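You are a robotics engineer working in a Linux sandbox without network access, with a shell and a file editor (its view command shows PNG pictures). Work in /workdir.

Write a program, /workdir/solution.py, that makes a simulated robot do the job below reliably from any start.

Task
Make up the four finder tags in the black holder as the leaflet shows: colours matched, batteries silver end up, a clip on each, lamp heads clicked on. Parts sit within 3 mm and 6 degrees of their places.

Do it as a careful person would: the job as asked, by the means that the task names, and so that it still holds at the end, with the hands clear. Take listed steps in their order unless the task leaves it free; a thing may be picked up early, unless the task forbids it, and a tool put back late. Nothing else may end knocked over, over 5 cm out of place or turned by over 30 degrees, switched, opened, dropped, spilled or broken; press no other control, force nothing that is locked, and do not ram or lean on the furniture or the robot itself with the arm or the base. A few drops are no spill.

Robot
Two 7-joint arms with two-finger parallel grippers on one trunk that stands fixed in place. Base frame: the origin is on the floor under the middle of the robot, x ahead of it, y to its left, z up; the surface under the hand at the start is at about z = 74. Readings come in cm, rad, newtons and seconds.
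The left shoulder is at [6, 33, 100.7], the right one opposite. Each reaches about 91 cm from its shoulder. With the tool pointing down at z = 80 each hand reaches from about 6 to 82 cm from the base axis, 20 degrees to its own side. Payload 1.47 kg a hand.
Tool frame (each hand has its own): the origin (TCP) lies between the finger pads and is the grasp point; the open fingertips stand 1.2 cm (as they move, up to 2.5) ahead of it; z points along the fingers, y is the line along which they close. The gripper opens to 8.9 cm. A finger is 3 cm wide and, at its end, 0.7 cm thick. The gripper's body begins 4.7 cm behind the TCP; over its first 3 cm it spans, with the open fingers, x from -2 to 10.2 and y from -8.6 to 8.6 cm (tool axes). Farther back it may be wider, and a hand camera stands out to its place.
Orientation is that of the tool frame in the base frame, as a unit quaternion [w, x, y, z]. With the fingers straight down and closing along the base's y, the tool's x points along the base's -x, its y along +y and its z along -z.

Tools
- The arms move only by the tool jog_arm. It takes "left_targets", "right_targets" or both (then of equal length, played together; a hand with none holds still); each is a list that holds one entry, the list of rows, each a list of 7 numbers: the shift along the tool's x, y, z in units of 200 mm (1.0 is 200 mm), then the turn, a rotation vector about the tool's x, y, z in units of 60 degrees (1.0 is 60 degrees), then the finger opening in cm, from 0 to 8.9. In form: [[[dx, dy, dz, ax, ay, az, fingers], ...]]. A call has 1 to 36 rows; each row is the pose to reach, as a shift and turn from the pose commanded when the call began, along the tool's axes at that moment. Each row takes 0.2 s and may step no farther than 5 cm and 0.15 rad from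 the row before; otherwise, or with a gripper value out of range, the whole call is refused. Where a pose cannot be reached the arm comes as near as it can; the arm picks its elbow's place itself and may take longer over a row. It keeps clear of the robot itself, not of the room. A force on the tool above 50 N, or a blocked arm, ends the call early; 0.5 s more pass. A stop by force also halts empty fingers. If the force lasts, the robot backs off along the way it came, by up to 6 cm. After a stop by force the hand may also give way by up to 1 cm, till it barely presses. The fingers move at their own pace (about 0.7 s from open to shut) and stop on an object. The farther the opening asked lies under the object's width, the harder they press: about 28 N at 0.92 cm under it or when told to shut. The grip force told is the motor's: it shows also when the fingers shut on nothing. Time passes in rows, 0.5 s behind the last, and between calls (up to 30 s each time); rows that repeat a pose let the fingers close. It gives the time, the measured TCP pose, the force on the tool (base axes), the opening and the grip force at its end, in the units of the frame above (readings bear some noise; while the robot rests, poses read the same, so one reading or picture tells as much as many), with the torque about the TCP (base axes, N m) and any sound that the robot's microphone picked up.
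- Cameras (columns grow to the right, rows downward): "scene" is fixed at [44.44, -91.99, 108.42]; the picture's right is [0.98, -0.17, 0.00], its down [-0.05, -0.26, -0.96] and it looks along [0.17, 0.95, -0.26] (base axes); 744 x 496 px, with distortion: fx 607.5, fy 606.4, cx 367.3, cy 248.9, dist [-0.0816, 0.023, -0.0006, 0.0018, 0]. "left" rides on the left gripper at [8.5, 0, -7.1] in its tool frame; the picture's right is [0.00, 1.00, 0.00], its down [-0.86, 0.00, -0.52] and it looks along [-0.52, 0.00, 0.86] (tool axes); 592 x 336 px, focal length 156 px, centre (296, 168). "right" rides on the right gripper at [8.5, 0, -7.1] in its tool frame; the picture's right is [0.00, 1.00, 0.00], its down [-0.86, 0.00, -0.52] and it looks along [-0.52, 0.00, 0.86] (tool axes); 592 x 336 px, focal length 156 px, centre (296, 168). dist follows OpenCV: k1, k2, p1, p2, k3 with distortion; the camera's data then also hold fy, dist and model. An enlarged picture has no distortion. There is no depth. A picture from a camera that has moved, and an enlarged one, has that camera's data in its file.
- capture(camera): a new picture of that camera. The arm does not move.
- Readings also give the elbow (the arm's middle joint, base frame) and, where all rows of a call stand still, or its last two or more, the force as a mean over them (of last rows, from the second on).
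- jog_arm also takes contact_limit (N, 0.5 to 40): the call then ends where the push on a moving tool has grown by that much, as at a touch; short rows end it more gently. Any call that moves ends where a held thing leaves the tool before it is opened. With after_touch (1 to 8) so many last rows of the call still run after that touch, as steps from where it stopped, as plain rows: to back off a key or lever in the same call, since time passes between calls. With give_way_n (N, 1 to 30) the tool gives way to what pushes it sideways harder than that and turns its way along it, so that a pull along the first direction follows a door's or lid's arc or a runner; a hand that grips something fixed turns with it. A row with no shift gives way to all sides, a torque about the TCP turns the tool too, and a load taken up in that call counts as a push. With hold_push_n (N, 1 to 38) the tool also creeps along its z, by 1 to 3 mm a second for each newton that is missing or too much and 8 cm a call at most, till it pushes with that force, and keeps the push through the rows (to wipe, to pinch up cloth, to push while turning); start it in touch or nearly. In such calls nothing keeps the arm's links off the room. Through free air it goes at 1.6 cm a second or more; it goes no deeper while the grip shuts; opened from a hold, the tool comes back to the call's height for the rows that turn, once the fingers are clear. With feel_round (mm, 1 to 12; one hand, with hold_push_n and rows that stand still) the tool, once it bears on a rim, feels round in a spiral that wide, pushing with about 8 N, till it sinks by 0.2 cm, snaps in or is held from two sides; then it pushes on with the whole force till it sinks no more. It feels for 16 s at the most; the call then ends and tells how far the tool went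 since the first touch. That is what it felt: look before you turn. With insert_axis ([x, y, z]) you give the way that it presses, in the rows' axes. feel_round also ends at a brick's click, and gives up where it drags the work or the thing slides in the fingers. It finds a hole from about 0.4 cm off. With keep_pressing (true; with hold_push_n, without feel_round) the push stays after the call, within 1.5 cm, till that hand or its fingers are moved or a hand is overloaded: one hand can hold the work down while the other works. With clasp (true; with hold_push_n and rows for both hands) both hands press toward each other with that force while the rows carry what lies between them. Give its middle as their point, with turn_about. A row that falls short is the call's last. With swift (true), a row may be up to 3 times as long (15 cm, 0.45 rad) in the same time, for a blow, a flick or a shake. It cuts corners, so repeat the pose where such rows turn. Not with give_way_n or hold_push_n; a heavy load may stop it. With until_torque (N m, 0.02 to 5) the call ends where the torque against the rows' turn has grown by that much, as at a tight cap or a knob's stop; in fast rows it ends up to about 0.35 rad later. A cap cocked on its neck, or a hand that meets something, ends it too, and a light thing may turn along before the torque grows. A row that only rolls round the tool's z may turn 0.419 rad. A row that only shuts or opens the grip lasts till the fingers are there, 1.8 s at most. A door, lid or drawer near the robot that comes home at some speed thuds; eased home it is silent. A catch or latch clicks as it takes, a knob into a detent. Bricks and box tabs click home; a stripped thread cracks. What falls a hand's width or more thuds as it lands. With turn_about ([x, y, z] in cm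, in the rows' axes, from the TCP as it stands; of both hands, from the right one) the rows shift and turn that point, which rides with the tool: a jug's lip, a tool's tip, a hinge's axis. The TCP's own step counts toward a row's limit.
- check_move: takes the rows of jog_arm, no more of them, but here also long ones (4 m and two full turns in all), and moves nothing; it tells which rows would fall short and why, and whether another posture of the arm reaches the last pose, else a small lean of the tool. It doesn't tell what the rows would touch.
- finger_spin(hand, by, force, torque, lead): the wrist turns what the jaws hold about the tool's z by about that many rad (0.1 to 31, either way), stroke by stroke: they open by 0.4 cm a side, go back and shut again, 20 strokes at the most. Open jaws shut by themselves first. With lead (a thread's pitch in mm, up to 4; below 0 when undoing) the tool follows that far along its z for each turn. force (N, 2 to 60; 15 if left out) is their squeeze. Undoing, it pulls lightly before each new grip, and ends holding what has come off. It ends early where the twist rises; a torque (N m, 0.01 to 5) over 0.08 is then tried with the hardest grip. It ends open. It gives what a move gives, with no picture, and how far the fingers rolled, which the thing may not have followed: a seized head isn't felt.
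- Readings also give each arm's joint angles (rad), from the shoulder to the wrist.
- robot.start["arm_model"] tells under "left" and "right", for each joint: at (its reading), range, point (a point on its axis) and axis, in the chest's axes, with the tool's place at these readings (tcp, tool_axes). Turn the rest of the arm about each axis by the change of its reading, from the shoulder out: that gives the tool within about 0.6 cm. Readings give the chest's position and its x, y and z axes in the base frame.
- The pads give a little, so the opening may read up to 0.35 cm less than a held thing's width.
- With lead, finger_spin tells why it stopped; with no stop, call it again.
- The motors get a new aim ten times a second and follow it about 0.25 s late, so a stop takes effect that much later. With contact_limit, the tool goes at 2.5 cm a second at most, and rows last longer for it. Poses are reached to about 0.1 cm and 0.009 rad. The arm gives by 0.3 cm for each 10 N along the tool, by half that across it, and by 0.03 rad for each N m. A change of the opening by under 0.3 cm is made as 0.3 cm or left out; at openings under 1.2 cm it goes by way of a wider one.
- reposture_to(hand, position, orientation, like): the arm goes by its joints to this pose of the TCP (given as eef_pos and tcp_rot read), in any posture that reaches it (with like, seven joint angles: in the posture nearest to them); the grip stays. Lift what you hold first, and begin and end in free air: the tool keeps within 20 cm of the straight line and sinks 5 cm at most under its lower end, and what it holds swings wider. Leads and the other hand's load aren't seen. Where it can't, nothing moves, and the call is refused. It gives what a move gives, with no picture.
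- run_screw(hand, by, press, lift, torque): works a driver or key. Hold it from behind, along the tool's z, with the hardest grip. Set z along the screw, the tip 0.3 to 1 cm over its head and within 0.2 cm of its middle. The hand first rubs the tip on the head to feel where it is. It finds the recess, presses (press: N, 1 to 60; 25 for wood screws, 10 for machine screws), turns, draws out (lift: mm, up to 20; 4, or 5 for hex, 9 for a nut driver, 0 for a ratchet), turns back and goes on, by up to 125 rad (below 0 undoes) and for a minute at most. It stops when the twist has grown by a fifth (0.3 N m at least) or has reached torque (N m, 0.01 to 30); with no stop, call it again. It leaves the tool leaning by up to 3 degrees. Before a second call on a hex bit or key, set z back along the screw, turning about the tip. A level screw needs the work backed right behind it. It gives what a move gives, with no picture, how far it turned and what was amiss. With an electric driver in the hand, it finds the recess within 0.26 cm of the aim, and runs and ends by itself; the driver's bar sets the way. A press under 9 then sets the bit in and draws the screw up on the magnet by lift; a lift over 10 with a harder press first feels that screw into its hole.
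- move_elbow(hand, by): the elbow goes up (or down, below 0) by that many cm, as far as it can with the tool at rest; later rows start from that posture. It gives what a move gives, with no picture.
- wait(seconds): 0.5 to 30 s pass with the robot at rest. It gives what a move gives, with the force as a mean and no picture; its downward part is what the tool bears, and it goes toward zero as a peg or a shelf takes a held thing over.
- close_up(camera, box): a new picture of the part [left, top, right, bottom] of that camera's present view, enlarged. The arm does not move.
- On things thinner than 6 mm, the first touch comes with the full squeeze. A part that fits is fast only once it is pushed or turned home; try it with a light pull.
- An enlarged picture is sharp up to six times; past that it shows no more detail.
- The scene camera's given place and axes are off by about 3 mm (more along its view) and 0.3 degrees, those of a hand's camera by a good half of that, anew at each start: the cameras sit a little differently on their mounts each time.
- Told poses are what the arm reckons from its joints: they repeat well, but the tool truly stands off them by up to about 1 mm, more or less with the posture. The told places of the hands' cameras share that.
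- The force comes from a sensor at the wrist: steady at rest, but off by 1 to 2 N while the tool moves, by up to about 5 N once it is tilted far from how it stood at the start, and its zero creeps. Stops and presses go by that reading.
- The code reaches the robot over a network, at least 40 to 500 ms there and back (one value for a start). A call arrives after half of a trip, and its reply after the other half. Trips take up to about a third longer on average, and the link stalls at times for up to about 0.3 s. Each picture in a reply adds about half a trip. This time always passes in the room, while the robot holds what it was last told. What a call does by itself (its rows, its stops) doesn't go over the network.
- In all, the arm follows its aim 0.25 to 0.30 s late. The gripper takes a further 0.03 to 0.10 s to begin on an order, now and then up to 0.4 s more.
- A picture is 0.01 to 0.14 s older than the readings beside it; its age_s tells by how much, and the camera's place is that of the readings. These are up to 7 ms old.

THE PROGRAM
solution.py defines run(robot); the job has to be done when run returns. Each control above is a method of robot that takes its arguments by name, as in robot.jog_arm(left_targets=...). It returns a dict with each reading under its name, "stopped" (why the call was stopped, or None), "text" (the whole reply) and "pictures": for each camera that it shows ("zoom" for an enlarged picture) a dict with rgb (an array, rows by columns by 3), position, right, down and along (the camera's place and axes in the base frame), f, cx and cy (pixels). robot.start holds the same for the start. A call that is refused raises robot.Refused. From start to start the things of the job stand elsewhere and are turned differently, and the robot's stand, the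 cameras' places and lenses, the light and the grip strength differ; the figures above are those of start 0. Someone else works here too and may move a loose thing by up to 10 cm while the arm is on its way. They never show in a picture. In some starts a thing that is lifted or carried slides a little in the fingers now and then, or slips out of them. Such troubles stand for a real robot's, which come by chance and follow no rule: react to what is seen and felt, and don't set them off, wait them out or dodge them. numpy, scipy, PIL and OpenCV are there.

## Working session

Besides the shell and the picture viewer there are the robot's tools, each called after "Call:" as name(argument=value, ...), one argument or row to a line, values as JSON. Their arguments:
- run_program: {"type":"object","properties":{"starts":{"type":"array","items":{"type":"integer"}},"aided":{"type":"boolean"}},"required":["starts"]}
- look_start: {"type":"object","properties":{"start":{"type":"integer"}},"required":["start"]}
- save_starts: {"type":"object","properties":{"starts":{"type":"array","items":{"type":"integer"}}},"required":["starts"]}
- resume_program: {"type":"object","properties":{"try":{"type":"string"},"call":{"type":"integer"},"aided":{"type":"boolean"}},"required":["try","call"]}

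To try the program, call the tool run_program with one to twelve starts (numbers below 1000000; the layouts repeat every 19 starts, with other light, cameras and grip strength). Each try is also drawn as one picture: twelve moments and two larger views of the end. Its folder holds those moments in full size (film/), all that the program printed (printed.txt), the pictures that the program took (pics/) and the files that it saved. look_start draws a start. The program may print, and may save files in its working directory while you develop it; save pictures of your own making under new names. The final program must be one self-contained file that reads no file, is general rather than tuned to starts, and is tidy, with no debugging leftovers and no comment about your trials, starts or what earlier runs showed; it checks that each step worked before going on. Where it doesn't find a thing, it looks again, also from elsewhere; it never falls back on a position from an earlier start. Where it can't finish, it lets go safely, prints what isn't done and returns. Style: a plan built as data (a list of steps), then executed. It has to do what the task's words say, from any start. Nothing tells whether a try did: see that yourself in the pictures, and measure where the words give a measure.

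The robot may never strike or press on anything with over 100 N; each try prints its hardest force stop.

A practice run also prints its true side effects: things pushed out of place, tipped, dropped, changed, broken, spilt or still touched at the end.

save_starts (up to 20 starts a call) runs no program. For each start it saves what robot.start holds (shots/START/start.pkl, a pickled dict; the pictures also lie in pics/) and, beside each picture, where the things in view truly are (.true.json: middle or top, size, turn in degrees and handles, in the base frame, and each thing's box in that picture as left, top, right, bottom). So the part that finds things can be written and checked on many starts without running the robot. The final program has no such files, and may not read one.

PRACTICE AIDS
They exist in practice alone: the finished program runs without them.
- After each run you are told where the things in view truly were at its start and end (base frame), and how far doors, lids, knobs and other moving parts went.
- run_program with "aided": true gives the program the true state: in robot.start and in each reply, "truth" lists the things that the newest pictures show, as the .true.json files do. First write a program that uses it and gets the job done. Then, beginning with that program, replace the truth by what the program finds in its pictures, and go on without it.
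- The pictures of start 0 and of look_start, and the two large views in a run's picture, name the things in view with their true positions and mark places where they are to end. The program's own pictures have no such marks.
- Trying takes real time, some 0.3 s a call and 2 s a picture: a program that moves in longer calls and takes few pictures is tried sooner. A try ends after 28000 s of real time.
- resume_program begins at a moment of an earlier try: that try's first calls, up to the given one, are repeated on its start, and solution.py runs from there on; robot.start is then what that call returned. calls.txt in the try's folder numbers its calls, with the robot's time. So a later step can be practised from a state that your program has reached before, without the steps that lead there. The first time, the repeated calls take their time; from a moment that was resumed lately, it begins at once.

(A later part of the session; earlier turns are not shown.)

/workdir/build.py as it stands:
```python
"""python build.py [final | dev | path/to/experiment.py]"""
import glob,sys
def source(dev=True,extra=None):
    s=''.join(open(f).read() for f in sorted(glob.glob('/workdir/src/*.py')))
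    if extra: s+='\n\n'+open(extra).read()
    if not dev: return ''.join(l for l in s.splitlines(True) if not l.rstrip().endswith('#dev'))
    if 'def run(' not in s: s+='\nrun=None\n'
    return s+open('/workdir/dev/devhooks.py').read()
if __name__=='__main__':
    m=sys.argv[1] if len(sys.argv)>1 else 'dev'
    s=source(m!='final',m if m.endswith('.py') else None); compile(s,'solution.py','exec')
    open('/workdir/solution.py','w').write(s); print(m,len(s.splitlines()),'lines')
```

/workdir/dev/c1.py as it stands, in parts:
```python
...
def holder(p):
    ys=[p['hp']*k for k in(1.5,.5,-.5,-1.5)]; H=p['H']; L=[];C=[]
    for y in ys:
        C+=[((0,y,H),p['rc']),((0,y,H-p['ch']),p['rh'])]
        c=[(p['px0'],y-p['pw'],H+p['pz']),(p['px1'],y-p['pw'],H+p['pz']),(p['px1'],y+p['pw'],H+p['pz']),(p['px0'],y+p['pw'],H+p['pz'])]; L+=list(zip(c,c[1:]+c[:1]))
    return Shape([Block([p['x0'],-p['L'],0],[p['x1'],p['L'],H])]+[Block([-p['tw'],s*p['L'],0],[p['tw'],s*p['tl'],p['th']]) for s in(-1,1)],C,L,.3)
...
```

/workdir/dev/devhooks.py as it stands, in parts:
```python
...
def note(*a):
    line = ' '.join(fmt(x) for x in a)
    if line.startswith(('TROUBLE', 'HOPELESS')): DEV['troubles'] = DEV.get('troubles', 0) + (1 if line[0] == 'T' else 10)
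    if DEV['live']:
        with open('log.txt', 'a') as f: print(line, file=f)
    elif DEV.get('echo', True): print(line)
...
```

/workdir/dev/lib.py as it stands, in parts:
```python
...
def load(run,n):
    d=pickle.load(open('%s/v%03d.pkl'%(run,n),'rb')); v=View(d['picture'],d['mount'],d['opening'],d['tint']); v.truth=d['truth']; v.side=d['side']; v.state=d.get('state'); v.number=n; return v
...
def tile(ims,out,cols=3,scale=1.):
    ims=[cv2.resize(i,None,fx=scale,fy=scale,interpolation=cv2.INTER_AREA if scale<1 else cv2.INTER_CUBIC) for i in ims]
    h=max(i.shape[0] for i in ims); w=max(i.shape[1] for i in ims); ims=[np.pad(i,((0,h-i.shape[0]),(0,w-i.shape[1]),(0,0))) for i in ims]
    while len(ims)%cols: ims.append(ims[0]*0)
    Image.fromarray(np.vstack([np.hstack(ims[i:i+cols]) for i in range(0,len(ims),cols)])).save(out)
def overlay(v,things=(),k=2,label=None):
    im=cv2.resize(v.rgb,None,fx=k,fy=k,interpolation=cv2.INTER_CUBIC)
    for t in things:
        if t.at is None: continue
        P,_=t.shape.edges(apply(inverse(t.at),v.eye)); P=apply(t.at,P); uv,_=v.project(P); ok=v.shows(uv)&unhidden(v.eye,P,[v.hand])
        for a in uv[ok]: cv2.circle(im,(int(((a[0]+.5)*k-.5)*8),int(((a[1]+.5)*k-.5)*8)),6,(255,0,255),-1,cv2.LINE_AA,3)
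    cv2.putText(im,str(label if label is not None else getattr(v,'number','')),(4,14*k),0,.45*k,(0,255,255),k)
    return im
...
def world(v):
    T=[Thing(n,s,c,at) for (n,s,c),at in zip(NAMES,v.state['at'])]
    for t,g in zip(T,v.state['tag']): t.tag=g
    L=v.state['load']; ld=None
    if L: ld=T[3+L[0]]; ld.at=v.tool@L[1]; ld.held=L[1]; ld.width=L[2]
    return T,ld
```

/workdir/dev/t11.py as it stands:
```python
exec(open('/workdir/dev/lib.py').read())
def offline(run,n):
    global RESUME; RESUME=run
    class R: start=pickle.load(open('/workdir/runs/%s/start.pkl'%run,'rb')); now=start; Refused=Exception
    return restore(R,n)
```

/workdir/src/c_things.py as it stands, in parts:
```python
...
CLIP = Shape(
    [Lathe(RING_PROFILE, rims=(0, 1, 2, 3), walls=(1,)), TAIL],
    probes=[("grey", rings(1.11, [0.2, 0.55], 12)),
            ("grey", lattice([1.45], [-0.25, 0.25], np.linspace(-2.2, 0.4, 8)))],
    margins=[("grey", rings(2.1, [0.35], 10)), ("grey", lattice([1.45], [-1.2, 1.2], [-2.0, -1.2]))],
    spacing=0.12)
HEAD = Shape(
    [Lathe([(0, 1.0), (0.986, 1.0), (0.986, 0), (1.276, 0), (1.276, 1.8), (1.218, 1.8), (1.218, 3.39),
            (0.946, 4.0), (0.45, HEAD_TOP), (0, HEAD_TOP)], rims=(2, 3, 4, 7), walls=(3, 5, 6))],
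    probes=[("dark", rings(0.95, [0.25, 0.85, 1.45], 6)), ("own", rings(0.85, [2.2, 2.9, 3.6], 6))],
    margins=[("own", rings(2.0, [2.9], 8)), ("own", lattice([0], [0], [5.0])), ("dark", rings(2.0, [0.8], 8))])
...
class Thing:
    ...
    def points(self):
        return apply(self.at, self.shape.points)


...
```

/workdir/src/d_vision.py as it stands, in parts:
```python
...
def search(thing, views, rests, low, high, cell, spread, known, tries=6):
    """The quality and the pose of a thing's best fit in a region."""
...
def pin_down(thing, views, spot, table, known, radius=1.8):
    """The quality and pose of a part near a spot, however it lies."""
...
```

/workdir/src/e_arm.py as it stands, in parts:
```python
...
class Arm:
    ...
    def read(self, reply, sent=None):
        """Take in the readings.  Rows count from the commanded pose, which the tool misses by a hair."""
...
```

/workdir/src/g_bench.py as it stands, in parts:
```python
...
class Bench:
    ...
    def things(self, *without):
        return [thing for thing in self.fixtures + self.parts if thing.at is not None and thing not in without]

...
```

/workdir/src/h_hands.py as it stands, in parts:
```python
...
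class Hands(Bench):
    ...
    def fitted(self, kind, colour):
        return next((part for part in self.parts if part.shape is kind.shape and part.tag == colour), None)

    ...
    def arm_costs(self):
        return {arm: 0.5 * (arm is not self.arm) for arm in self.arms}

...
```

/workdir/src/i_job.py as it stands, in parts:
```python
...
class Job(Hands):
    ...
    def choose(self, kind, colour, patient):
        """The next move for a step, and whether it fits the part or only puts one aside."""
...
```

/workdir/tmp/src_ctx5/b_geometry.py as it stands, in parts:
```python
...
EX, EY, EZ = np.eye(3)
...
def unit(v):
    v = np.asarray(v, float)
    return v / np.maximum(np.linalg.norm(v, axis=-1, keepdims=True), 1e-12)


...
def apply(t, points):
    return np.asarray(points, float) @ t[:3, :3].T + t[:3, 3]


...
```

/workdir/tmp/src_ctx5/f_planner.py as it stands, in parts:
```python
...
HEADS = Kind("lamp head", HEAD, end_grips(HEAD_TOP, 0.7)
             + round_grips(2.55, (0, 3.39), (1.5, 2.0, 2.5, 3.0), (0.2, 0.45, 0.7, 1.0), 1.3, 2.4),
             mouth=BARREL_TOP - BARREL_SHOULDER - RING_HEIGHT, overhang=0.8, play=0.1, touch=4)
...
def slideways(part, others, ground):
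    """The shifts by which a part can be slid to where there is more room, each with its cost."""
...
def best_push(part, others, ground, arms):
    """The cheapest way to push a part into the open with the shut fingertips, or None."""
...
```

```bash
cd /workdir && L=runs/024_start63/log.txt; sed -n "629,790p" $L | sed 's/ q \[[^]]*\]//' | grep -av '   view' | cut -c1-200
```

```text
MOVE yellow yellow lamp head left fit 3.678 [37.14 -8.757 77.02]z[0.155 0.503 -0.850]x[-0.251 -0.813 -0.526] lean 60.000 0.900 spin 0.000
   #380 jog l 22  t 815.100 [37.21, -8.71, 81.67] w 3.390 g 0.000 F [0.6, -0.7, 0.2]  
  weak red lamp head 0.269 22
track yellow lamp head 0.916 139.750 [0.091 0.119 0.088] 1.344
   #383 jog l 2  t 818.000 [37.37, -8.6, 81.19] w 3.360 g 0.200 F [0.6, -0.2, 0.1]  
   #384 jog l 11 {'contact_limit': 6} t 821.200 [37.35, -8.6, 77.17] w 3.360 g 0.100 F [0.7, -0.7, 0.1]  
track yellow lamp head 0.943 112.944 [-0.025 -0.018 0.009] 0.023
   #386 jog l 2  t 823.300 [37.35, -8.61, 77.19] w 3.360 g 0.100 F [0.7, -0.7, 0.1]  
   #387 jog l 2  t 824.900 [37.35, -8.61, 77.19] w 2.520 g 22.500 F [0.9, -0.6, 0.0]  
load yellow lamp head 0.835 113.257 [0.017 0.005 -0.029] [0.187 -0.187 0.571] true-est(tool) [-0.132 0.010 -0.069] tilt 92 vs 92.4
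  setting 1.682 5
  stand off [6.113 3.555 1.600] 3.796
   #389 jog l 21  t 831.500 [63.81, 4.49, 87.64] w 2.520 g 23.000 F [0.3, -0.2, 0.3]  
load yellow lamp head 0.806 108.988 [0.005 -0.001 -0.006] [-0.001 0.097 -0.002] true-est(tool) [0.084 -0.112 -0.201] tilt 1 vs 0.3
base yellow barrel 0.769 85.501 [-0.056 0.274 -0.007] [0.758 0.041]
  setting 1.532 5
   #392 jog l 5  t 836.500 [57.73, 1.12, 86.05] w 2.520 g 22.500 F [0.4, -0.3, 0.2]  
   #393 jog l 8 {'contact_limit': 4} t 839.000 [57.77, 1.14, 84.58] w 2.520 g 22.800 F [0.4, -0.1, 0.6]  
load yellow lamp head 0.755 108.971 [0.020 -0.001 -0.017] [0.005 0.049 0.014] true-est(tool) [0.134 -0.107 -0.151] tilt 1 vs 0.7
base yellow barrel 0.829 11.044 [0.079 -0.057 -0.001] [0.402 0.298]
   #395 jog l 2  t 841.500 [57.77, 1.14, 84.6] w 2.520 g 22.500 F [0.4, -0.1, 0.5]  
   #396 jog l 1  t 842.700 [57.67, 1.14, 84.57] w 2.520 g 23.100 F [0.4, -0.2, 0.3]  
   #397 jog l 1  t 843.900 [57.77, 1.14, 84.57] w 2.520 g 22.600 F [0.4, -0.2, 0.0]  
  start error (0, 0) [-0.014 0.041 1.066] 0.345
   #398 jog l 15 {'contact_limit': 4} t 847.200 [57.74, 1.08, 83.96] w 2.520 g 22.700 F [0.4, -0.2, 1.3] stopped in row 12 (left hand): the force on the tool changed by as much as was asked; the comma
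  short [0.049 0.035 0.456]
   #399 jog l 3  t 848.800 [57.76, 1.11, 84.49] w 2.520 g 22.300 F [0.3, -0.4, 0.3]  
load yellow lamp head 0.758 108.952 [-0.002 -0.000 0.003] [-0.017 0.034 -0.056] true-est(tool) [0.056 -0.083 -0.135] tilt 1 vs 0.7
base yellow barrel 0.849 10.465 [0.086 -0.019 0.001] [0.076 -0.020]
   #401 jog l 2  t 851.300 [57.64, 1.14, 84.46] w 2.520 g 22.700 F [0.4, -0.3, 0.4]  
   #402 jog l 1  t 852.500 [57.77, 1.21, 84.46] w 2.520 g 23.100 F [0.1, -0.5, 0.2]  
   #403 jog l 1  t 853.700 [57.74, 1.09, 84.46] w 2.520 g 22.700 F [0.2, -0.4, 0.1]  
   #404 jog l 1  t 854.900 [57.73, 1.1, 84.46] w 2.520 g 22.100 F [0.2, -0.4, 0.1]  
  start error (0, 0) [0.037 0.024 0.946] 0.400
   #405 jog l 13 {'contact_limit': 4} t 857.700 [57.74, 1.19, 83.94] w 2.520 g 23.100 F [0.3, -0.2, 0.5] stopped in row 9 (left hand): the force on the tool changed by as much as was asked; the comman
  short [-0.055 0.016 0.426]
   #406 jog l 4  t 859.500 [57.73, 1.19, 84.53] w 2.520 g 22.500 F [0.1, -0.3, 0.3]  
load yellow lamp head 0.776 108.863 [0.005 -0.001 0.000] [-0.019 0.071 -0.059] true-est(tool) [0.080 -0.101 -0.179] tilt 1 vs 0.8
base yellow barrel 0.955 1.034 [-0.224 -0.108 0.000] [0.728 0.060]
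   #408 jog l 2  t 862.100 [57.71, 1.09, 84.48] w 2.520 g 22.400 F [0.2, -0.3, 0.3]  
   #409 jog l 1  t 863.300 [57.58, 0.97, 84.5] w 2.520 g 22.900 F [0.3, -0.2, 0.8]  
   #410 jog l 1  t 864.500 [57.74, 1.09, 84.5] w 2.520 g 22.400 F [0.3, -0.2, 0.7]  
   #411 jog l 1  t 865.700 [57.75, 1.08, 84.51] w 2.520 g 22.700 F [0.4, -0.4, 0.6]  
   #412 jog l 1  t 866.900 [57.6, 0.98, 84.54] w 2.520 g 22.200 F [0.4, -0.3, 0.6]  
   #413 jog l 1  t 868.000 [57.74, 1.1, 84.53] w 2.520 g 22.800 F [0.4, -0.3, 0.6]  
  start error (1, 0) [-0.067 0.032 1.020] 0.318
   #414 jog l 14 {'contact_limit': 4} t 870.900 [57.76, 1.04, 83.92] w 2.520 g 22.300 F [0.1, 0.0, 1.3] stopped in row 10 (left hand): the force on the tool changed by as much as was asked; the comman
  short [-0.016 0.074 0.410]
   #415 jog l 4  t 872.700 [57.74, 1.06, 84.59] w 2.520 g 22.200 F [0.2, -0.3, 0.3]  
load yellow lamp head 0.786 108.742 [-0.002 0.000 0.003] [-0.020 0.071 -0.066] true-est(tool) [0.047 -0.063 -0.178] tilt 1 vs 0.9
base yellow barrel 0.827 3.463 [0.041 -0.109 -0.000] [0.820 0.043]
   #417 jog l 2  t 875.300 [57.73, 1.31, 84.58] w 2.520 g 22.900 F [0.7, -0.4, 0.9]  
   #418 jog l 1  t 876.500 [57.74, 1.18, 84.58] w 2.520 g 22.100 F [0.5, -0.2, 0.5]  
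   #419 jog l 1  t 877.700 [57.74, 1.19, 84.58] w 2.520 g 22.500 F [0.7, -0.2, 0.5]  
  start error (-1, 0) [0.037 0.021 1.048] 0.316
   #420 jog l 14 {'contact_limit': 4} t 880.900 [57.78, 1.19, 83.96] w 2.520 g 22.800 F [0.5, -0.2, 1.2] stopped in row 11 (left hand): the force on the tool changed by as much as was asked; the comma
  short [0.023 0.067 0.428]
   #421 jog l 4  t 882.700 [57.76, 1.21, 84.56] w 2.520 g 22.200 F [0.3, -0.2, 0.0]  
load yellow lamp head 0.776 108.404 [-0.000 0.000 0.002] [-0.014 0.118 -0.045] true-est(tool) [0.049 -0.112 -0.119] tilt 1 vs 0.9
base yellow barrel 0.919 1.291 [-0.232 -0.102 0.000] [0.724 0.064]
   #423 jog l 2  t 885.000 [57.75, 1.17, 84.52] w 2.520 g 22.800 F [0.5, -0.3, 0.4]  
   #424 jog l 1  t 886.200 [57.86, 1.02, 84.51] w 2.520 g 22.300 F [0.3, -0.3, 0.4]  
   #425 jog l 1  t 887.400 [57.72, 1.13, 84.54] w 2.520 g 22.600 F [0.5, 0.1, 0.4]  
   #426 jog l 1  t 888.600 [57.86, 1.12, 84.54] w 2.520 g 22.300 F [0.5, -0.2, 0.5]  
  start error (0, 1) [-0.029 0.038 1.036] 0.600
   #427 jog l 14 {'contact_limit': 4} t 891.400 [57.88, 1.1, 83.97] w 2.520 g 22.000 F [0.3, 0.0, 1.2] stopped in row 9 (left hand): the force on the tool changed by as much as was asked; the commande
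  short [-0.017 0.069 0.466]
   #428 jog l 3  t 893.000 [57.88, 1.1, 84.55] w 2.520 g 22.100 F [0.6, -0.3, 0.3]  
load yellow lamp head 0.779 108.566 [0.001 -0.000 0.002] [-0.001 0.012 -0.007] true-est(tool) [0.112 -0.054 -0.167] tilt 0 vs 0.4
base yellow barrel 0.846 18.031 [0.065 0.152 0.003] [-0.258 -0.210]
   #430 jog l 2  t 895.400 [57.6, 1.2, 84.56] w 2.520 g 21.900 F [0.2, -0.4, 0.2]  
   #431 jog l 1  t 896.600 [57.61, 1.07, 84.54] w 2.520 g 22.600 F [0.2, -0.2, 0.3]  
   #432 jog l 1  t 897.800 [57.63, 1.19, 84.55] w 2.520 g 22.200 F [0.2, -0.3, 0.4]  
  start error (0, -1) [-0.028 -0.002 1.024] 0.305
   #433 jog l 14 {'contact_limit': 4} t 901.000 [57.71, 1.15, 83.86] w 2.520 g 22.200 F [0.4, -0.1, 1.3] stopped in row 11 (left hand): the force on the tool changed by as much as was asked; the comma
  short [-0.015 0.094 0.336]
   #434 jog l 2  t 902.700 [57.6, 1.17, 83.85] w 3.390 g 0.100 F [0.5, -0.3, 0.4]  
   #435 jog l 6  t 905.000 [57.54, 1.21, 89.38] w 3.390 g 0.100 F [0.3, -0.2, 0.5]  
verify yellow lamp head 0.234 [-0.116 0.188 -0.037] 
   #437 jog l 3  t 907.900 [57.49, 1.26, 94.52] w 3.390 g 0.000 F [0.4, -0.3, 0.7]  
   #438 rep l 0  t 911.900 [57.75, -0.7, 99.6] w 3.390 g 0.100 F [0.3, -0.3, 0.1]  
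   #439 jog l 3  t 913.500 [57.69, -0.73, 93.19] w 3.390 g 0.000 F [0.6, 0.1, 0.4]  
   #441 jog l 6  t 917.000 [47.01, -0.79, 91.58] w 3.390 g 0.100 F [0.9, -0.5, 0.1]  
verify yellow lamp head 0.245 [-0.092 0.001 -0.166] 
lost yellow lamp head
TROUBLE the lamp head does not sit in the yellow tag 
   #443 jog l 4  t 920.400 [46.68, -7.85, 95.66] w 3.390 g 0.100 F [0.7, 0.1, 0.1]  
   #445 jog l 5  t 923.400 [46.79, 6.29, 95.7] w 3.390 g 0.000 F [0.6, -0.2, 0.2]  
   #447 jog l 5  t 926.800 [49.65, 21.91, 95.74] w 3.390 g 0.000 F [0.5, -0.5, 0.0]  
   #449 jog l 6  t 930.000 [33.68, 21.86, 95.62] w 3.390 g 0.100 F [0.6, -0.1, 0.0]  
   #451 jog l 9  t 934.000 [49.66, -1.24, 95.82] w 3.390 g 0.100 F [0.4, -0.5, 0.2]  
   #453 jog l 6  t 937.100 [33.63, -1.19, 95.76] w 3.390 g 0.000 F [0.6, -0.2, 0.1]  
   #455 jog l 7  t 940.700 [33.64, -24.18, 95.81] w 3.390 g 0.000 F [0.8, -0.2, -0.1]  
   #457 jog l 6  t 943.900 [52.19, -24.12, 94.12] w 3.390 g 0.100 F [1.2, -0.5, 0.0]  
find yellow lamp head [27.39 -3.589 75.10] 0.340
find yellow lamp head [27.39 -1.139 75.10] 0.299
find yellow lamp head [27.39 1.311 75.10] 0.291
find yellow lamp head [27.39 -33.34 75.10] 0.308
find yellow lamp head [27.39 -21.79 75.10] 0.315
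find yellow lamp head [27.39 5.511 75.10] 0.320
find yellow lamp head [27.39 -16.19 75.10] 0.299
find yellow lamp head [27.39 -27.74 75.10] 0.321
   #459 rep l 0  t 952.300 [49.59, 21.88, 100.7] w 3.390 g 0.000 F [0.7, -0.1, 0.1]  
   #460 jog l 3  t 954.000 [49.7, 21.81, 95.69] w 3.390 g 0.000 F [1.1, -0.2, 0.4]  
   #462 jog l 6  t 957.100 [33.66, 21.82, 95.67] w 3.390 g 0.100 F [0.8, -0.1, 0.2]  
   #464 jog l 9  t 961.200 [49.7, -1.16, 95.78] w 3.390 g 0.200 F [0.6, -0.2, 0.1]  
   #466 rep l 0  t 964.100 [33.59, -1.21, 100.83] w 3.390 g 0.000 F [0.6, -0.2, -0.1]  
   #467 jog l 3  t 965.700 [33.66, -1.17, 95.77] w 3.390 g 0.100 F [0.5, 0.0, 0.3]  
   #469 jog l 7  t 969.300 [33.64, -24.11, 95.8] w 3.390 g 0.100 F [0.3, -0.2, 0.2]  
   #471 jog l 6  t 972.400 [52.21, -24.17, 94.12] w 3.390 g 0.000 F [0.7, -0.3, -0.4]  
find yellow lamp head [27.39 -2.889 75.10] 0.333
find yellow lamp head [27.04 10.06 75.10] 0.263
find yellow lamp head [27.39 -22.14 75.10] 0.322
find yellow lamp head [27.39 -18.99 75.10] 0.366
find yellow lamp head [27.39 6.561 75.10] 0.302
find yellow lamp head [27.39 3.761 75.10] 0.280
find yellow lamp head [27.39 -32.99 75.10] 0.303
find yellow lamp head [27.39 0.961 75.10] 0.274
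   #473 jog l 9  t 980.800 [25.8, -19.08, 88.56] w 3.390 g 0.000 F [0.5, 0.4, 0.3]  
   #475 jog l 3  t 983.300 [25.76, -19.06, 92.77] w 3.390 g 0.000 F [0.3, 0.2, 0.3]  
  swing refused
  swing refused
   #478 rep l 0  t 986.300 [18.18, -19.1, 111.74] w 3.390 g 0.000 F [0.3, -0.3, 0.2]  
   #479 jog l 8  t 987.800 [18.18, -19.12, 107.55] w 3.390 g 0.000 F [0.8, -0.5, 0.0]  left hand out of reach, approached as far as the arm can: row 2 (row 2: the arm would meet the other arm; short b
inspect yellow lamp head 0.233 [27.12 -21.07 73.73]z[0.165 0.913 0.372]x[-0.061 -0.367 0.928]
lost yellow lamp head
   #481 rep l 0  t 991.900 [46.68, 7.85, 112.63] w 3.390 g 0.100 F [0.6, 0.1, 0.3]  
   #482 jog l 6  t 994.100 [46.58, 7.89, 95.64] w 3.390 g 0.000 F [0.6, 0.0, 0.3]  
   #484 jog l 6  t 997.200 [30.62, 7.86, 95.57] w 3.390 g 0.000 F [0.7, -0.1, 0.1]  
```

```bash
cd /workdir && L=runs/024_start63/log.txt; sed -n "629,730p" $L | grep -a '   view' | tr '\n' ' '; cat > tmp/w1.py <<'E'
exec(open('/workdir/dev/lib.py').read())
import re
L=open('runs/024_start63/log.txt',errors='ignore').read().split('\n')[628:730]
ns=[int(re.search(r'view (\d+)',l).group(1)) for l in L if l.startswith('   view')]
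sel=[ns[4],ns[5],ns[6],ns[8],ns[-4],ns[-3],ns[-2],ns[-1]]
ims=[]
for n in sel:
    v=load('runs/024_start63',n); T,ld=world(v)
    ims.append(overlay(v,[t for t in T if t.name=='yellow barrel' or t is ld] if n<ns[-3] else [],k=2))
tile(ims,'tmp/show.png',cols=2,scale=.62)
E
python tmp/w1.py
```

```text
   view 144 f 156    view 145 f 638    view 146 f 629    view 147 f 651    view 148 f 580    view 149 f 898    view 150 f 579    view 151 f 581    view 152 f 581    view 153 f 582    view 154 f 579    view 155 f 584    view 156 f 718    view 157 f 656    view 158 f 603 
```

View /workdir/tmp/show.png

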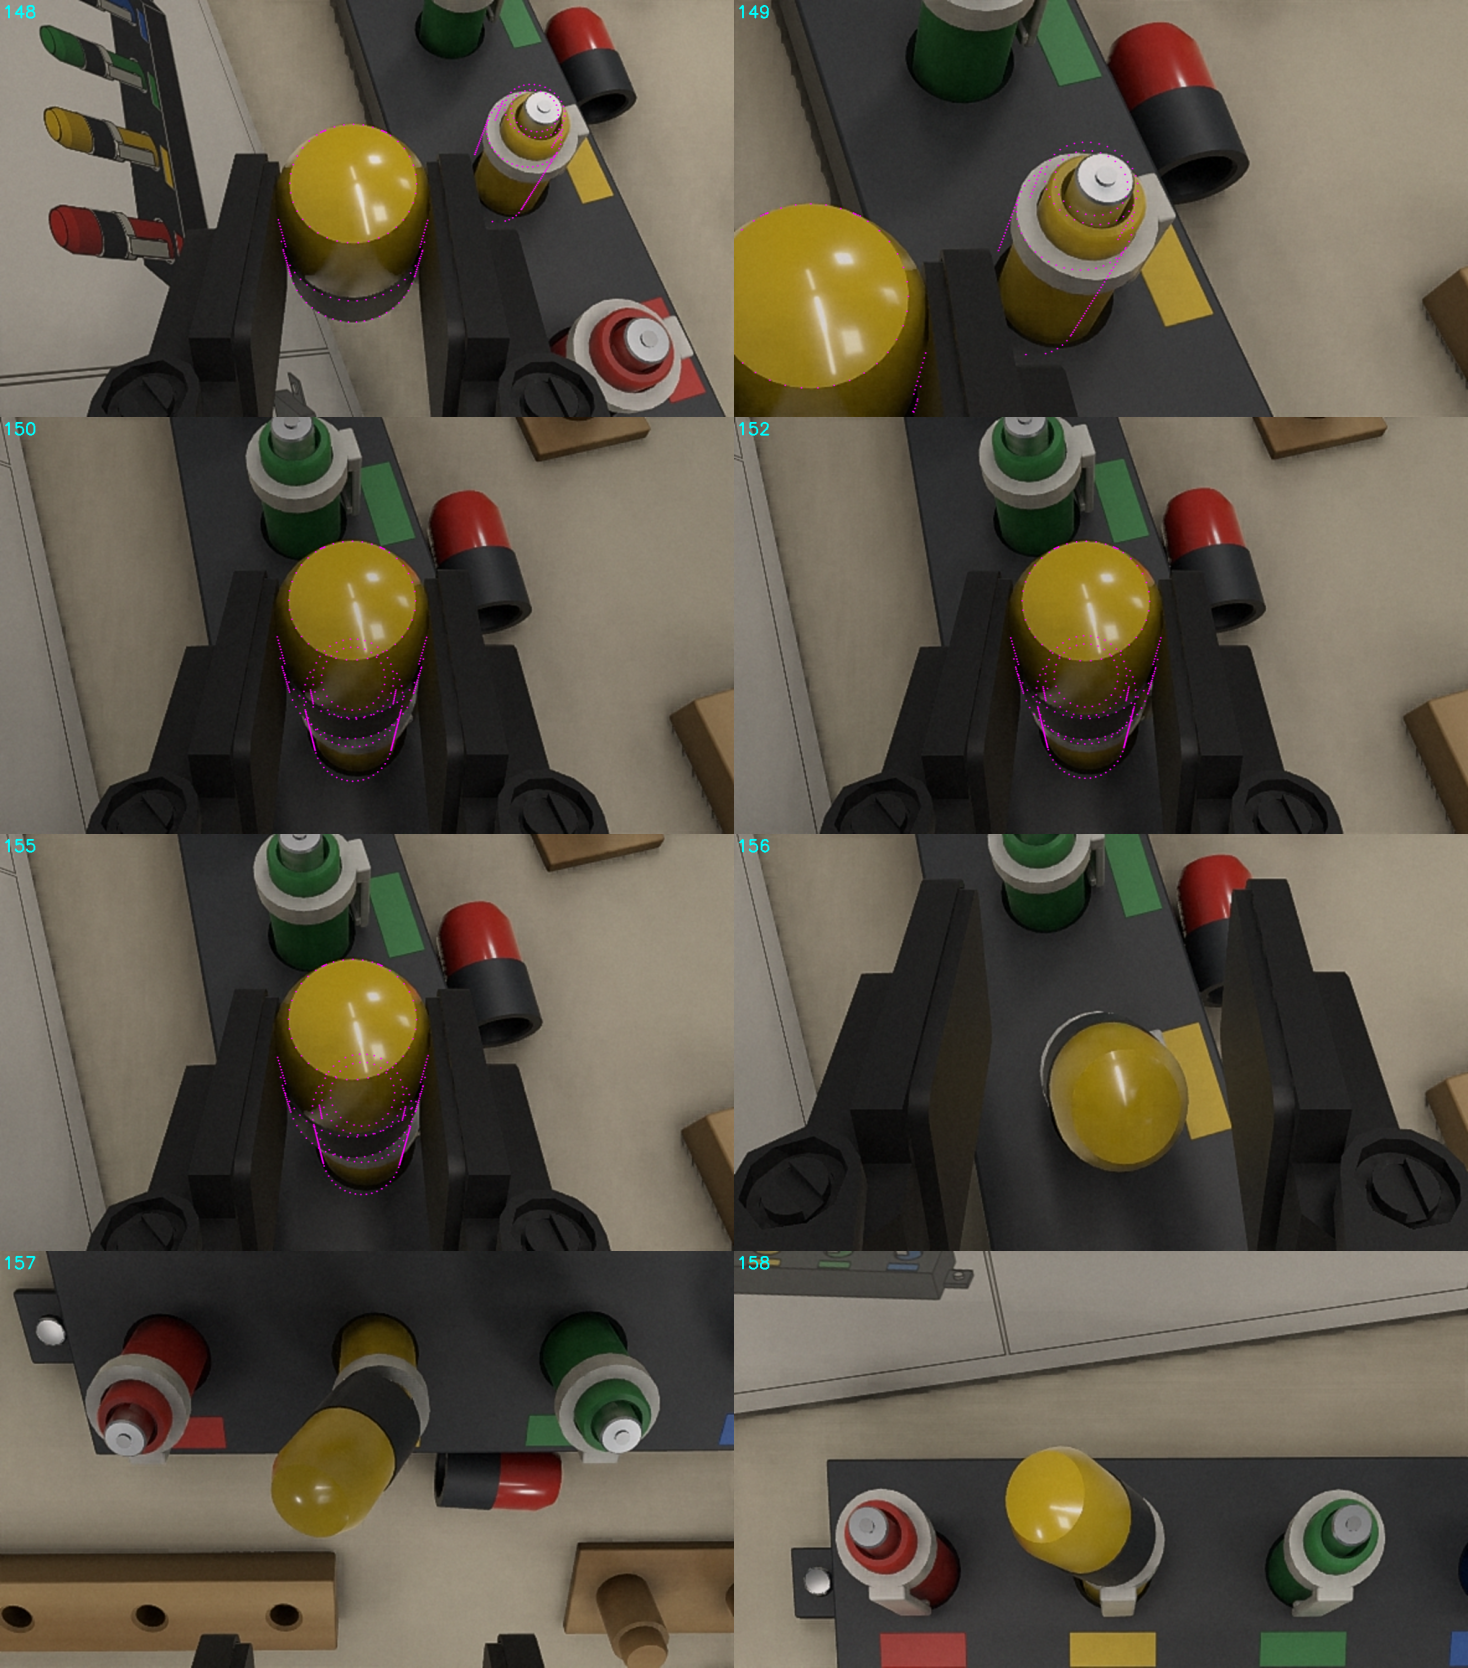

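```bash
cd /workdir && cat dev/pecks.py; python dev/pecks.py 024_start63 148 156; cat > tmp/w3.py <<'E'
import glob,re,collections,numpy as np
seqs=collections.defaultdict(list)
for f in sorted(glob.glob('runs/02[234]*/log.txt')):
    cur=None
    for l in open(f,errors='ignore'):
        if l.startswith('MOVE'):
            k=[k for k in ('barrel','battery','clip','head') if k in l][0]; cur=[]; seqs[k].append((f[5:-8],cur))
        m=re.match(r'  short \[.* (\S+)\]',l)
        if m: cur.append(float(m.group(1)))
        m=re.match(r'  short after push \[.* (\S+)\]',l)
        if m: cur[-1]=float(m.group(1))
for k,v in seqs.items():
    v=[(r,s) for r,s in v if s]
    last=np.array([s[-1] for r,s in v]); print(k,len(v),'accepted',np.percentile(last,[0,2,10,50,90,98,100]).round(2),'pecks',sorted(collections.Counter(len(s) for r,s in v).items()))
    print('   failed',np.percentile([x for r,s in v for x in s[:-1]] or [0],[0,10,50,90,100]).round(2))
    if k=='head':
        for r,s in v:
            if len(s)>1 or s[-1]>.2: print('   ',r,np.round(s,2))
E
python tmp/w3.py
```

```text
import sys,re
run,a,b=sys.argv[1],int(sys.argv[2]),int(sys.argv[3]); v=-1
for l in open('runs/%s/log.txt'%run):
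    if l.startswith('   view'): v=int(l.split()[1]); continue
    if a<=v<=b:
        if l.startswith(('load','base','  start error','  short','MOVE','track','verify')): print(v,re.sub(r'(\.\d\d)\d',r'\1',l.rstrip())[:150])
        elif 'contact_limit' in l and len(sys.argv)>4: print('      ',re.search(r'F \[.*?\]',l)[0])
148 load yellow lamp head 0.80 108.98 [0.00 -0.00 -0.00] [-0.00 0.09 -0.00] true-est(tool) [0.08 -0.11 -0.20] tilt 1 vs 0.3
149 base yellow barrel 0.76 85.50 [-0.05 0.27 -0.00] [0.75 0.04]
150 load yellow lamp head 0.75 108.97 [0.02 -0.00 -0.01] [0.00 0.04 0.01] true-est(tool) [0.13 -0.10 -0.15] tilt 1 vs 0.7
150 base yellow barrel 0.82 11.04 [0.07 -0.05 -0.00] [0.40 0.29]
150   start error (0, 0) [-0.01 0.04 1.06] 0.34
150   short [0.04 0.03 0.45]
151 load yellow lamp head 0.75 108.95 [-0.00 -0.00 0.00] [-0.01 0.03 -0.05] true-est(tool) [0.05 -0.08 -0.13] tilt 1 vs 0.7
151 base yellow barrel 0.84 10.46 [0.08 -0.01 0.00] [0.07 -0.02]
151   start error (0, 0) [0.03 0.02 0.94] 0.40
151   short [-0.05 0.01 0.42]
152 load yellow lamp head 0.77 108.86 [0.00 -0.00 0.00] [-0.01 0.07 -0.05] true-est(tool) [0.08 -0.10 -0.17] tilt 1 vs 0.8
152 base yellow barrel 0.95 1.03 [-0.22 -0.10 0.00] [0.72 0.06]
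152   start error (1, 0) [-0.06 0.03 1.02] 0.31
152   short [-0.01 0.07 0.41]
153 load yellow lamp head 0.78 108.74 [-0.00 0.00 0.00] [-0.02 0.07 -0.06] true-est(tool) [0.04 -0.06 -0.17] tilt 1 vs 0.9
153 base yellow barrel 0.82 3.46 [0.04 -0.10 -0.00] [0.82 0.04]
153   start error (-1, 0) [0.03 0.02 1.04] 0.31
153   short [0.02 0.06 0.42]
154 load yellow lamp head 0.77 108.40 [-0.00 0.00 0.00] [-0.01 0.11 -0.04] true-est(tool) [0.04 -0.11 -0.11] tilt 1 vs 0.9
154 base yellow barrel 0.91 1.29 [-0.23 -0.10 0.00] [0.72 0.06]
154   start error (0, 1) [-0.02 0.03 1.03] 0.60
154   short [-0.01 0.06 0.46]
155 load yellow lamp head 0.77 108.56 [0.00 -0.00 0.00] [-0.00 0.01 -0.00] true-est(tool) [0.11 -0.05 -0.16] tilt 0 vs 0.4
155 base yellow barrel 0.84 18.03 [0.06 0.15 0.00] [-0.25 -0.21]
155   start error (0, -1) [-0.02 -0.00 1.02] 0.30
155   short [-0.01 0.09 0.33]
156 verify yellow lamp head 0.23 [-0.11 0.18 -0.03]
barrel 135 accepted [-0.09 -0.06 -0.04  0.    0.06  0.09  0.16] pecks [(1, 135)]
   failed [0. 0. 0. 0. 0.]
battery 132 accepted [-0.1  -0.09 -0.07 -0.02  0.03  0.06  0.08] pecks [(1, 130), (2, 1), (3, 1)]
   failed [1.29 1.3  1.32 1.35 1.35]
clip 129 accepted [-0.2  -0.18 -0.14 -0.09 -0.04  0.01  0.06] pecks [(1, 126), (2, 1), (3, 2)]
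   failed [1.23 1.27 1.33 1.37 1.37]
head 122 accepted [-0.11 -0.08 -0.01  0.07  0.14  0.2   0.34] pecks [(1, 114), (2, 4), (3, 3), (6, 1)]
   failed [0.41 0.43 0.46 0.56 0.65]
    022_start45 [ 0.44  0.47 -0.09]
    023_start57 [0.55 0.01]
    023_start58 [0.65 0.11]
    024_start59 [ 0.46  0.44 -0.07]
    024_start62 [0.22]
    024_start62 [0.25]
    024_start63 [0.46 0.43 0.41 0.43 0.47 0.34]
    024_start64 [0.52 0.57 0.  ]
    024_start66 [0.55 0.01]
    024_start66 [ 0.44 -0.1 ]
```

```bash
cd /workdir && grep -a calibrate runs/024_start63/log.txt; cat > tmp/w1.py <<'E'
exec(open('/workdir/dev/lib.py').read())
np.set_printoptions(precision=3,suppress=True)
for n in (146,147,148,149,150,151,152,153,154,155,156):
    v=load('runs/024_start63',n); T,ld=world(v)
    b=[t for t in T if t.name=='yellow barrel'][0]; h=[t for t in T if t.name=='yellow lamp head'][0]
    out=[n]
    for t,nm in ((b,'barrel'),(h,'head')):
        tt=min((x for x in v.truth if x['name'].endswith(nm)),key=lambda x:np.linalg.norm(x['centre']-t.middle))
        out+=[nm,np.array(tt['centre']),tt['centre']-t.middle,tt['tilt']]
    print(*out, 'line',unit(b.middle+3*EZ-v.eye))
print(v.truth[0])
E
python tmp/w1.py
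```

```text
calibrate left [-0.010 -0.113 0.185] [0.002 0.001 0.001] 0.767
calibrate right [-0.159 0.048 0.113] [0.001 0.003 0.002] 0.740
146 barrel [57.1 -0.9 77.8] [-0.031  0.212 -0.092] 0 head [37.6 -7.6 75.3] [0.052 0.01  0.143] 92 line [0.782 0.618 0.076]
147 barrel [57.1 -0.9 77.8] [-0.031  0.212 -0.092] 0 head [37.6 -7.6 75.3] [-0.002  0.046  0.144] 92 line [0.782 0.618 0.076]
148 barrel [57.1 -0.9 77.8] [-0.031  0.212 -0.092] 0 head [63.4  2.6 86.8] [0.146 0.101 0.179] 1 line [-0.351 -0.366 -0.862]
149 barrel [57.1 -0.9 77.8] [-0.031  0.212 -0.092] 0 head [63.3  2.6 86.8] [0.046 0.098 0.171] 1 line [-0.351 -0.366 -0.862]
150 barrel [57.1 -0.9 77.8] [ 0.025 -0.062 -0.084] 0 head [57.3 -0.8 83.8] [0.126 0.038 0.215] 1 line [-0.084 -0.256 -0.963]
151 barrel [57.1 -0.9 77.8] [ 0.025 -0.062 -0.084] 0 head [57.3 -0.8 83.6] [0.105 0.062 0.112] 1 line [-0.085 -0.249 -0.965]
152 barrel [57.1 -0.9 77.8] [ 0.025 -0.062 -0.084] 0 head [57.3 -0.7 83.7] [0.131 0.082 0.161] 1 line [-0.082 -0.256 -0.963]
153 barrel [57.1 -0.9 77.8] [ 0.025 -0.062 -0.084] 0 head [57.3 -0.8 83.7] [0.095 0.108 0.126] 1 line [-0.084 -0.248 -0.965]
154 barrel [57.1 -0.9 77.8] [ 0.025 -0.062 -0.084] 0 head [57.3 -0.7 83.7] [0.13  0.044 0.098] 1 line [-0.083 -0.256 -0.963]
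155 barrel [57.1 -0.9 77.8] [ 0.025 -0.062 -0.084] 0 head [57.4 -0.8 83.7] [0.076 0.067 0.18 ] 0 line [-0.084 -0.243 -0.966]
156 barrel [57.1 -1.  77.8] [ 0.025 -0.162 -0.084] 0 head [57.1 -0.1 82.7] [-0.037  0.734  0.181] 21 line [-0.054 -0.194 -0.979]
{'name': 'tag barrel', 'centre': [57.1, 5.3, 77.8], 'size': [2.2, 2.2, 6.4], 'yaw': 159.0, 'tilt': 0, 'foot_top_z': [74.6, 81.0]}
```

```bash
cd /workdir && cat > tmp/w1.py <<'E'
exec(open('/workdir/dev/t11.py').read())
import time
job=offline('024_start63',157); part=job.fitted(HEADS,'yellow')
views=[load('runs/024_start63',n) for n in (157,158)]
t=time.time()
q,at=pin_down(part,views,part.middle,part.points[:,2].min()-0.3,job.things(part)); note(q,at,apply(at,HEAD.middle),time.time()-t)
part.at,part.tag,part.sure=at,None,True
for arm in job.arms: pass
mv=job.choose(HEADS,'yellow',False); note(mv[1],mv[0].cost,mv[0].tool,mv[0].arm.side,time.time()-t)
E
python tmp/w1.py; L=runs/024_start67/log.txt; grep -a -n 'PUSH\|TROUBLE\|HOPELESS\|aside\|lost\|not easy\|MOVE.*clip\|inspect\|near the' $L | cut -c1-200
```

```text
0.602 [56.95 -0.921 80.55]z[-0.013 0.358 0.934]x[0.902 -0.398 0.165] [56.92 -0.160 82.53] 0.839
True 0.423 [56.91 -0.045 83.70]z[0.012 -0.190 -0.982]x[-0.002 0.982 -0.190] left 5.881
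154:  near the hole clip 22.000
155:  near the hole clip 22.000
334:inspect clip 0.868 [40.24 -11.11 74.73]z[0.297 0.607 0.737]x[-0.325 -0.661 0.676]
335:MOVE red clip right fit 3.751 [40.35 -10.88 76.87]z[-0.004 -0.009 -1.000]x[0.440 0.898 -0.009] lean 42.000 0.900 spin 0.000
398:inspect clip 0.752 [41.00 -17.87 74.87]z[-0.587 0.336 0.737]x[0.633 -0.377 0.676]
399:MOVE yellow clip right fit 3.399 [40.77 -17.75 77.01]z[0.012 0.002 -1.000]x[-0.863 0.505 -0.010] lean 42.000 0.900 spin 0.000
440:  not easy 5.597 [6.0, 4.8]
441:  not easy 5.956 [6.0, 4.8]
442:  not easy 5.597 [6.0, 4.8]
448:inspect clip 0.845 [60.42 -27.85 74.78]z[-0.669 0.089 0.738]x[0.732 -0.090 0.675]
449:  not easy 5.727 [4.9, 6.0]
450:MOVE green clip right fit 5.727 [59.88 -27.77 76.90]z[0.162 -0.025 -0.986]x[0.979 -0.124 0.164] lean -33.000 0.900 spin -0.000
486:  not easy None [6.0]
493:inspect clip 0.815 [58.70 -16.41 75.22]z[-0.860 -0.510 -0.015]x[0.493 -0.824 -0.280]
494:  not easy None [0]
495:TROUBLE there is no way to take a clip for the blue tag 
501:inspect clip 0.822 [58.70 -16.42 75.22]z[-0.860 -0.510 -0.014]x[0.494 -0.825 -0.275]
502:  not easy None [0]
503:TROUBLE there is no way to take a clip for the blue tag 
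509:inspect clip 0.830 [58.68 -16.43 75.17]z[-0.860 -0.510 -0.015]x[0.494 -0.826 -0.271]
510:  not easy None [0]
511:TROUBLE there is no way to take a clip for the blue tag 
517:inspect clip 0.822 [58.70 -16.44 75.18]z[-0.860 -0.510 -0.015]x[0.493 -0.825 -0.277]
518:  not easy None [8.9]
519:MOVE blue clip right aside 8.929 [59.30 -18.23 77.88]z[0.003 0.024 -1.000]x[0.510 -0.860 -0.019] lean 180.000 0.450 spin 0.000
526:TROUBLE the fingers met something beside the clip 
532:inspect clip 0.823 [58.69 -16.41 75.20]z[-0.860 -0.510 -0.015]x[0.494 -0.825 -0.274]
533:  not easy None [0]
534:TROUBLE there is no way to take a clip for the blue tag 
540:inspect clip 0.820 [58.70 -16.43 75.18]z[-0.860 -0.510 -0.014]x[0.494 -0.825 -0.276]
541:  not easy None [8.9]
542:MOVE blue clip right aside 8.926 [59.30 -18.22 77.89]z[0.003 0.022 -1.000]x[0.510 -0.860 -0.017] lean 180.000 0.450 spin 0.000
570:inspect clip 0.753 [42.88 -13.36 75.20]z[0.512 -0.859 -0.001]x[0.720 0.430 -0.544]
571:  not easy 7.179 [3.4]
572:MOVE blue clip right fit 7.179 [43.31 -13.95 77.06]z[-0.254 0.484 -0.838]x[0.446 -0.710 -0.545] lean 57.000 0.900 spin -55.000
703:  not easy 5.193 [1.3]
758:  not easy 5.538 [1.7]
759:  not easy 5.085 [1.2]
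809:  not easy 5.538 [1.7]
```

```bash
cd /workdir && L=runs/024_start67/log.txt; sed -n "487,530p" $L | sed 's/ q \[[^]]*\]//' | cut -c1-200 | grep -a 'view\|track\|contact'; cat > tmp/w1.py <<'E'
exec(open('/workdir/dev/t11.py').read())
import re
L=open('runs/024_start67/log.txt',errors='ignore').read().split('\n')[486:526]
ns=[int(re.search(r'view (\d+)',l).group(1)) for l in L if l.startswith('   view')]
ims=[]
for n in (ns[2],ns[3],ns[-1],ns[-2]):
    v=load('runs/024_start67',n); T,ld=world(v); ims.append(overlay(v,[t for t in T if t.shape in (CLIP,) and not t.tag],k=2))
tile(ims,'tmp/show.png',cols=2,scale=.62)
job=offline('024_start67',ns[2]); part=[p for p in job.parts if p.shape is CLIP and not p.tag][0]
note(part.at, job.holder.at)
print([(s.round(2),round(c,2)) for s,c in slideways(part,job.things(part),job.ground)])
p=best_push(part,job.things(part),job.ground,job.arm_costs()); print(p and (p.cost,p.tool,p.shift))
E
python tmp/w1.py
```

```text
   view 115 f 707
   view 116 f 765
   view 117 f 708
   view 118 f 761
   view 119 f 700
   view 120 f 757
   view 121 f 710
   view 122 f 759
   view 123 f 156
   view 124 f 779
track clip 0.912 139.870 [0.051 0.062 0.041] 0.162
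   #309 jog r 11 {'contact_limit': 6} t 568.700 [59.4, -18.21, 78.83] w 1.150 g 0.100 F [0.7, -1.5, 0.8] stopped in row 10 (right hand): the force on the tool changed by as much as was asked; the comm
   view 125 f 702
   view 126 f 755
[58.70 -16.41 75.22]z[-0.860 -0.510 -0.015]x[0.493 -0.824 -0.280] [62.09 -3.962 73.96]z[-0.001 0.000 1.000]x[1.000 0.001 0.001]
[(array([-3.5,  0. ,  0. ]), np.float64(3.7)), (array([-2.9 , -0.78,  0.  ]), np.float64(3.08)), (array([-2.6, -1.5,  0. ]), np.float64(1.8)), (array([-2.47, -2.47,  0.  ]), np.float64(1.66)), (array([-2.  , -3.46,  0.  ]), np.float64(1.28)), (array([-1.16, -4.35,  0.  ]), np.float64(0.9)), (array([-0. , -4.5,  0. ]), np.float64(0.9)), (array([ 1.29, -4.83,  0.  ]), np.float64(1.0)), (array([ 3.25, -5.63,  0.  ]), np.float64(1.3))]
None
```

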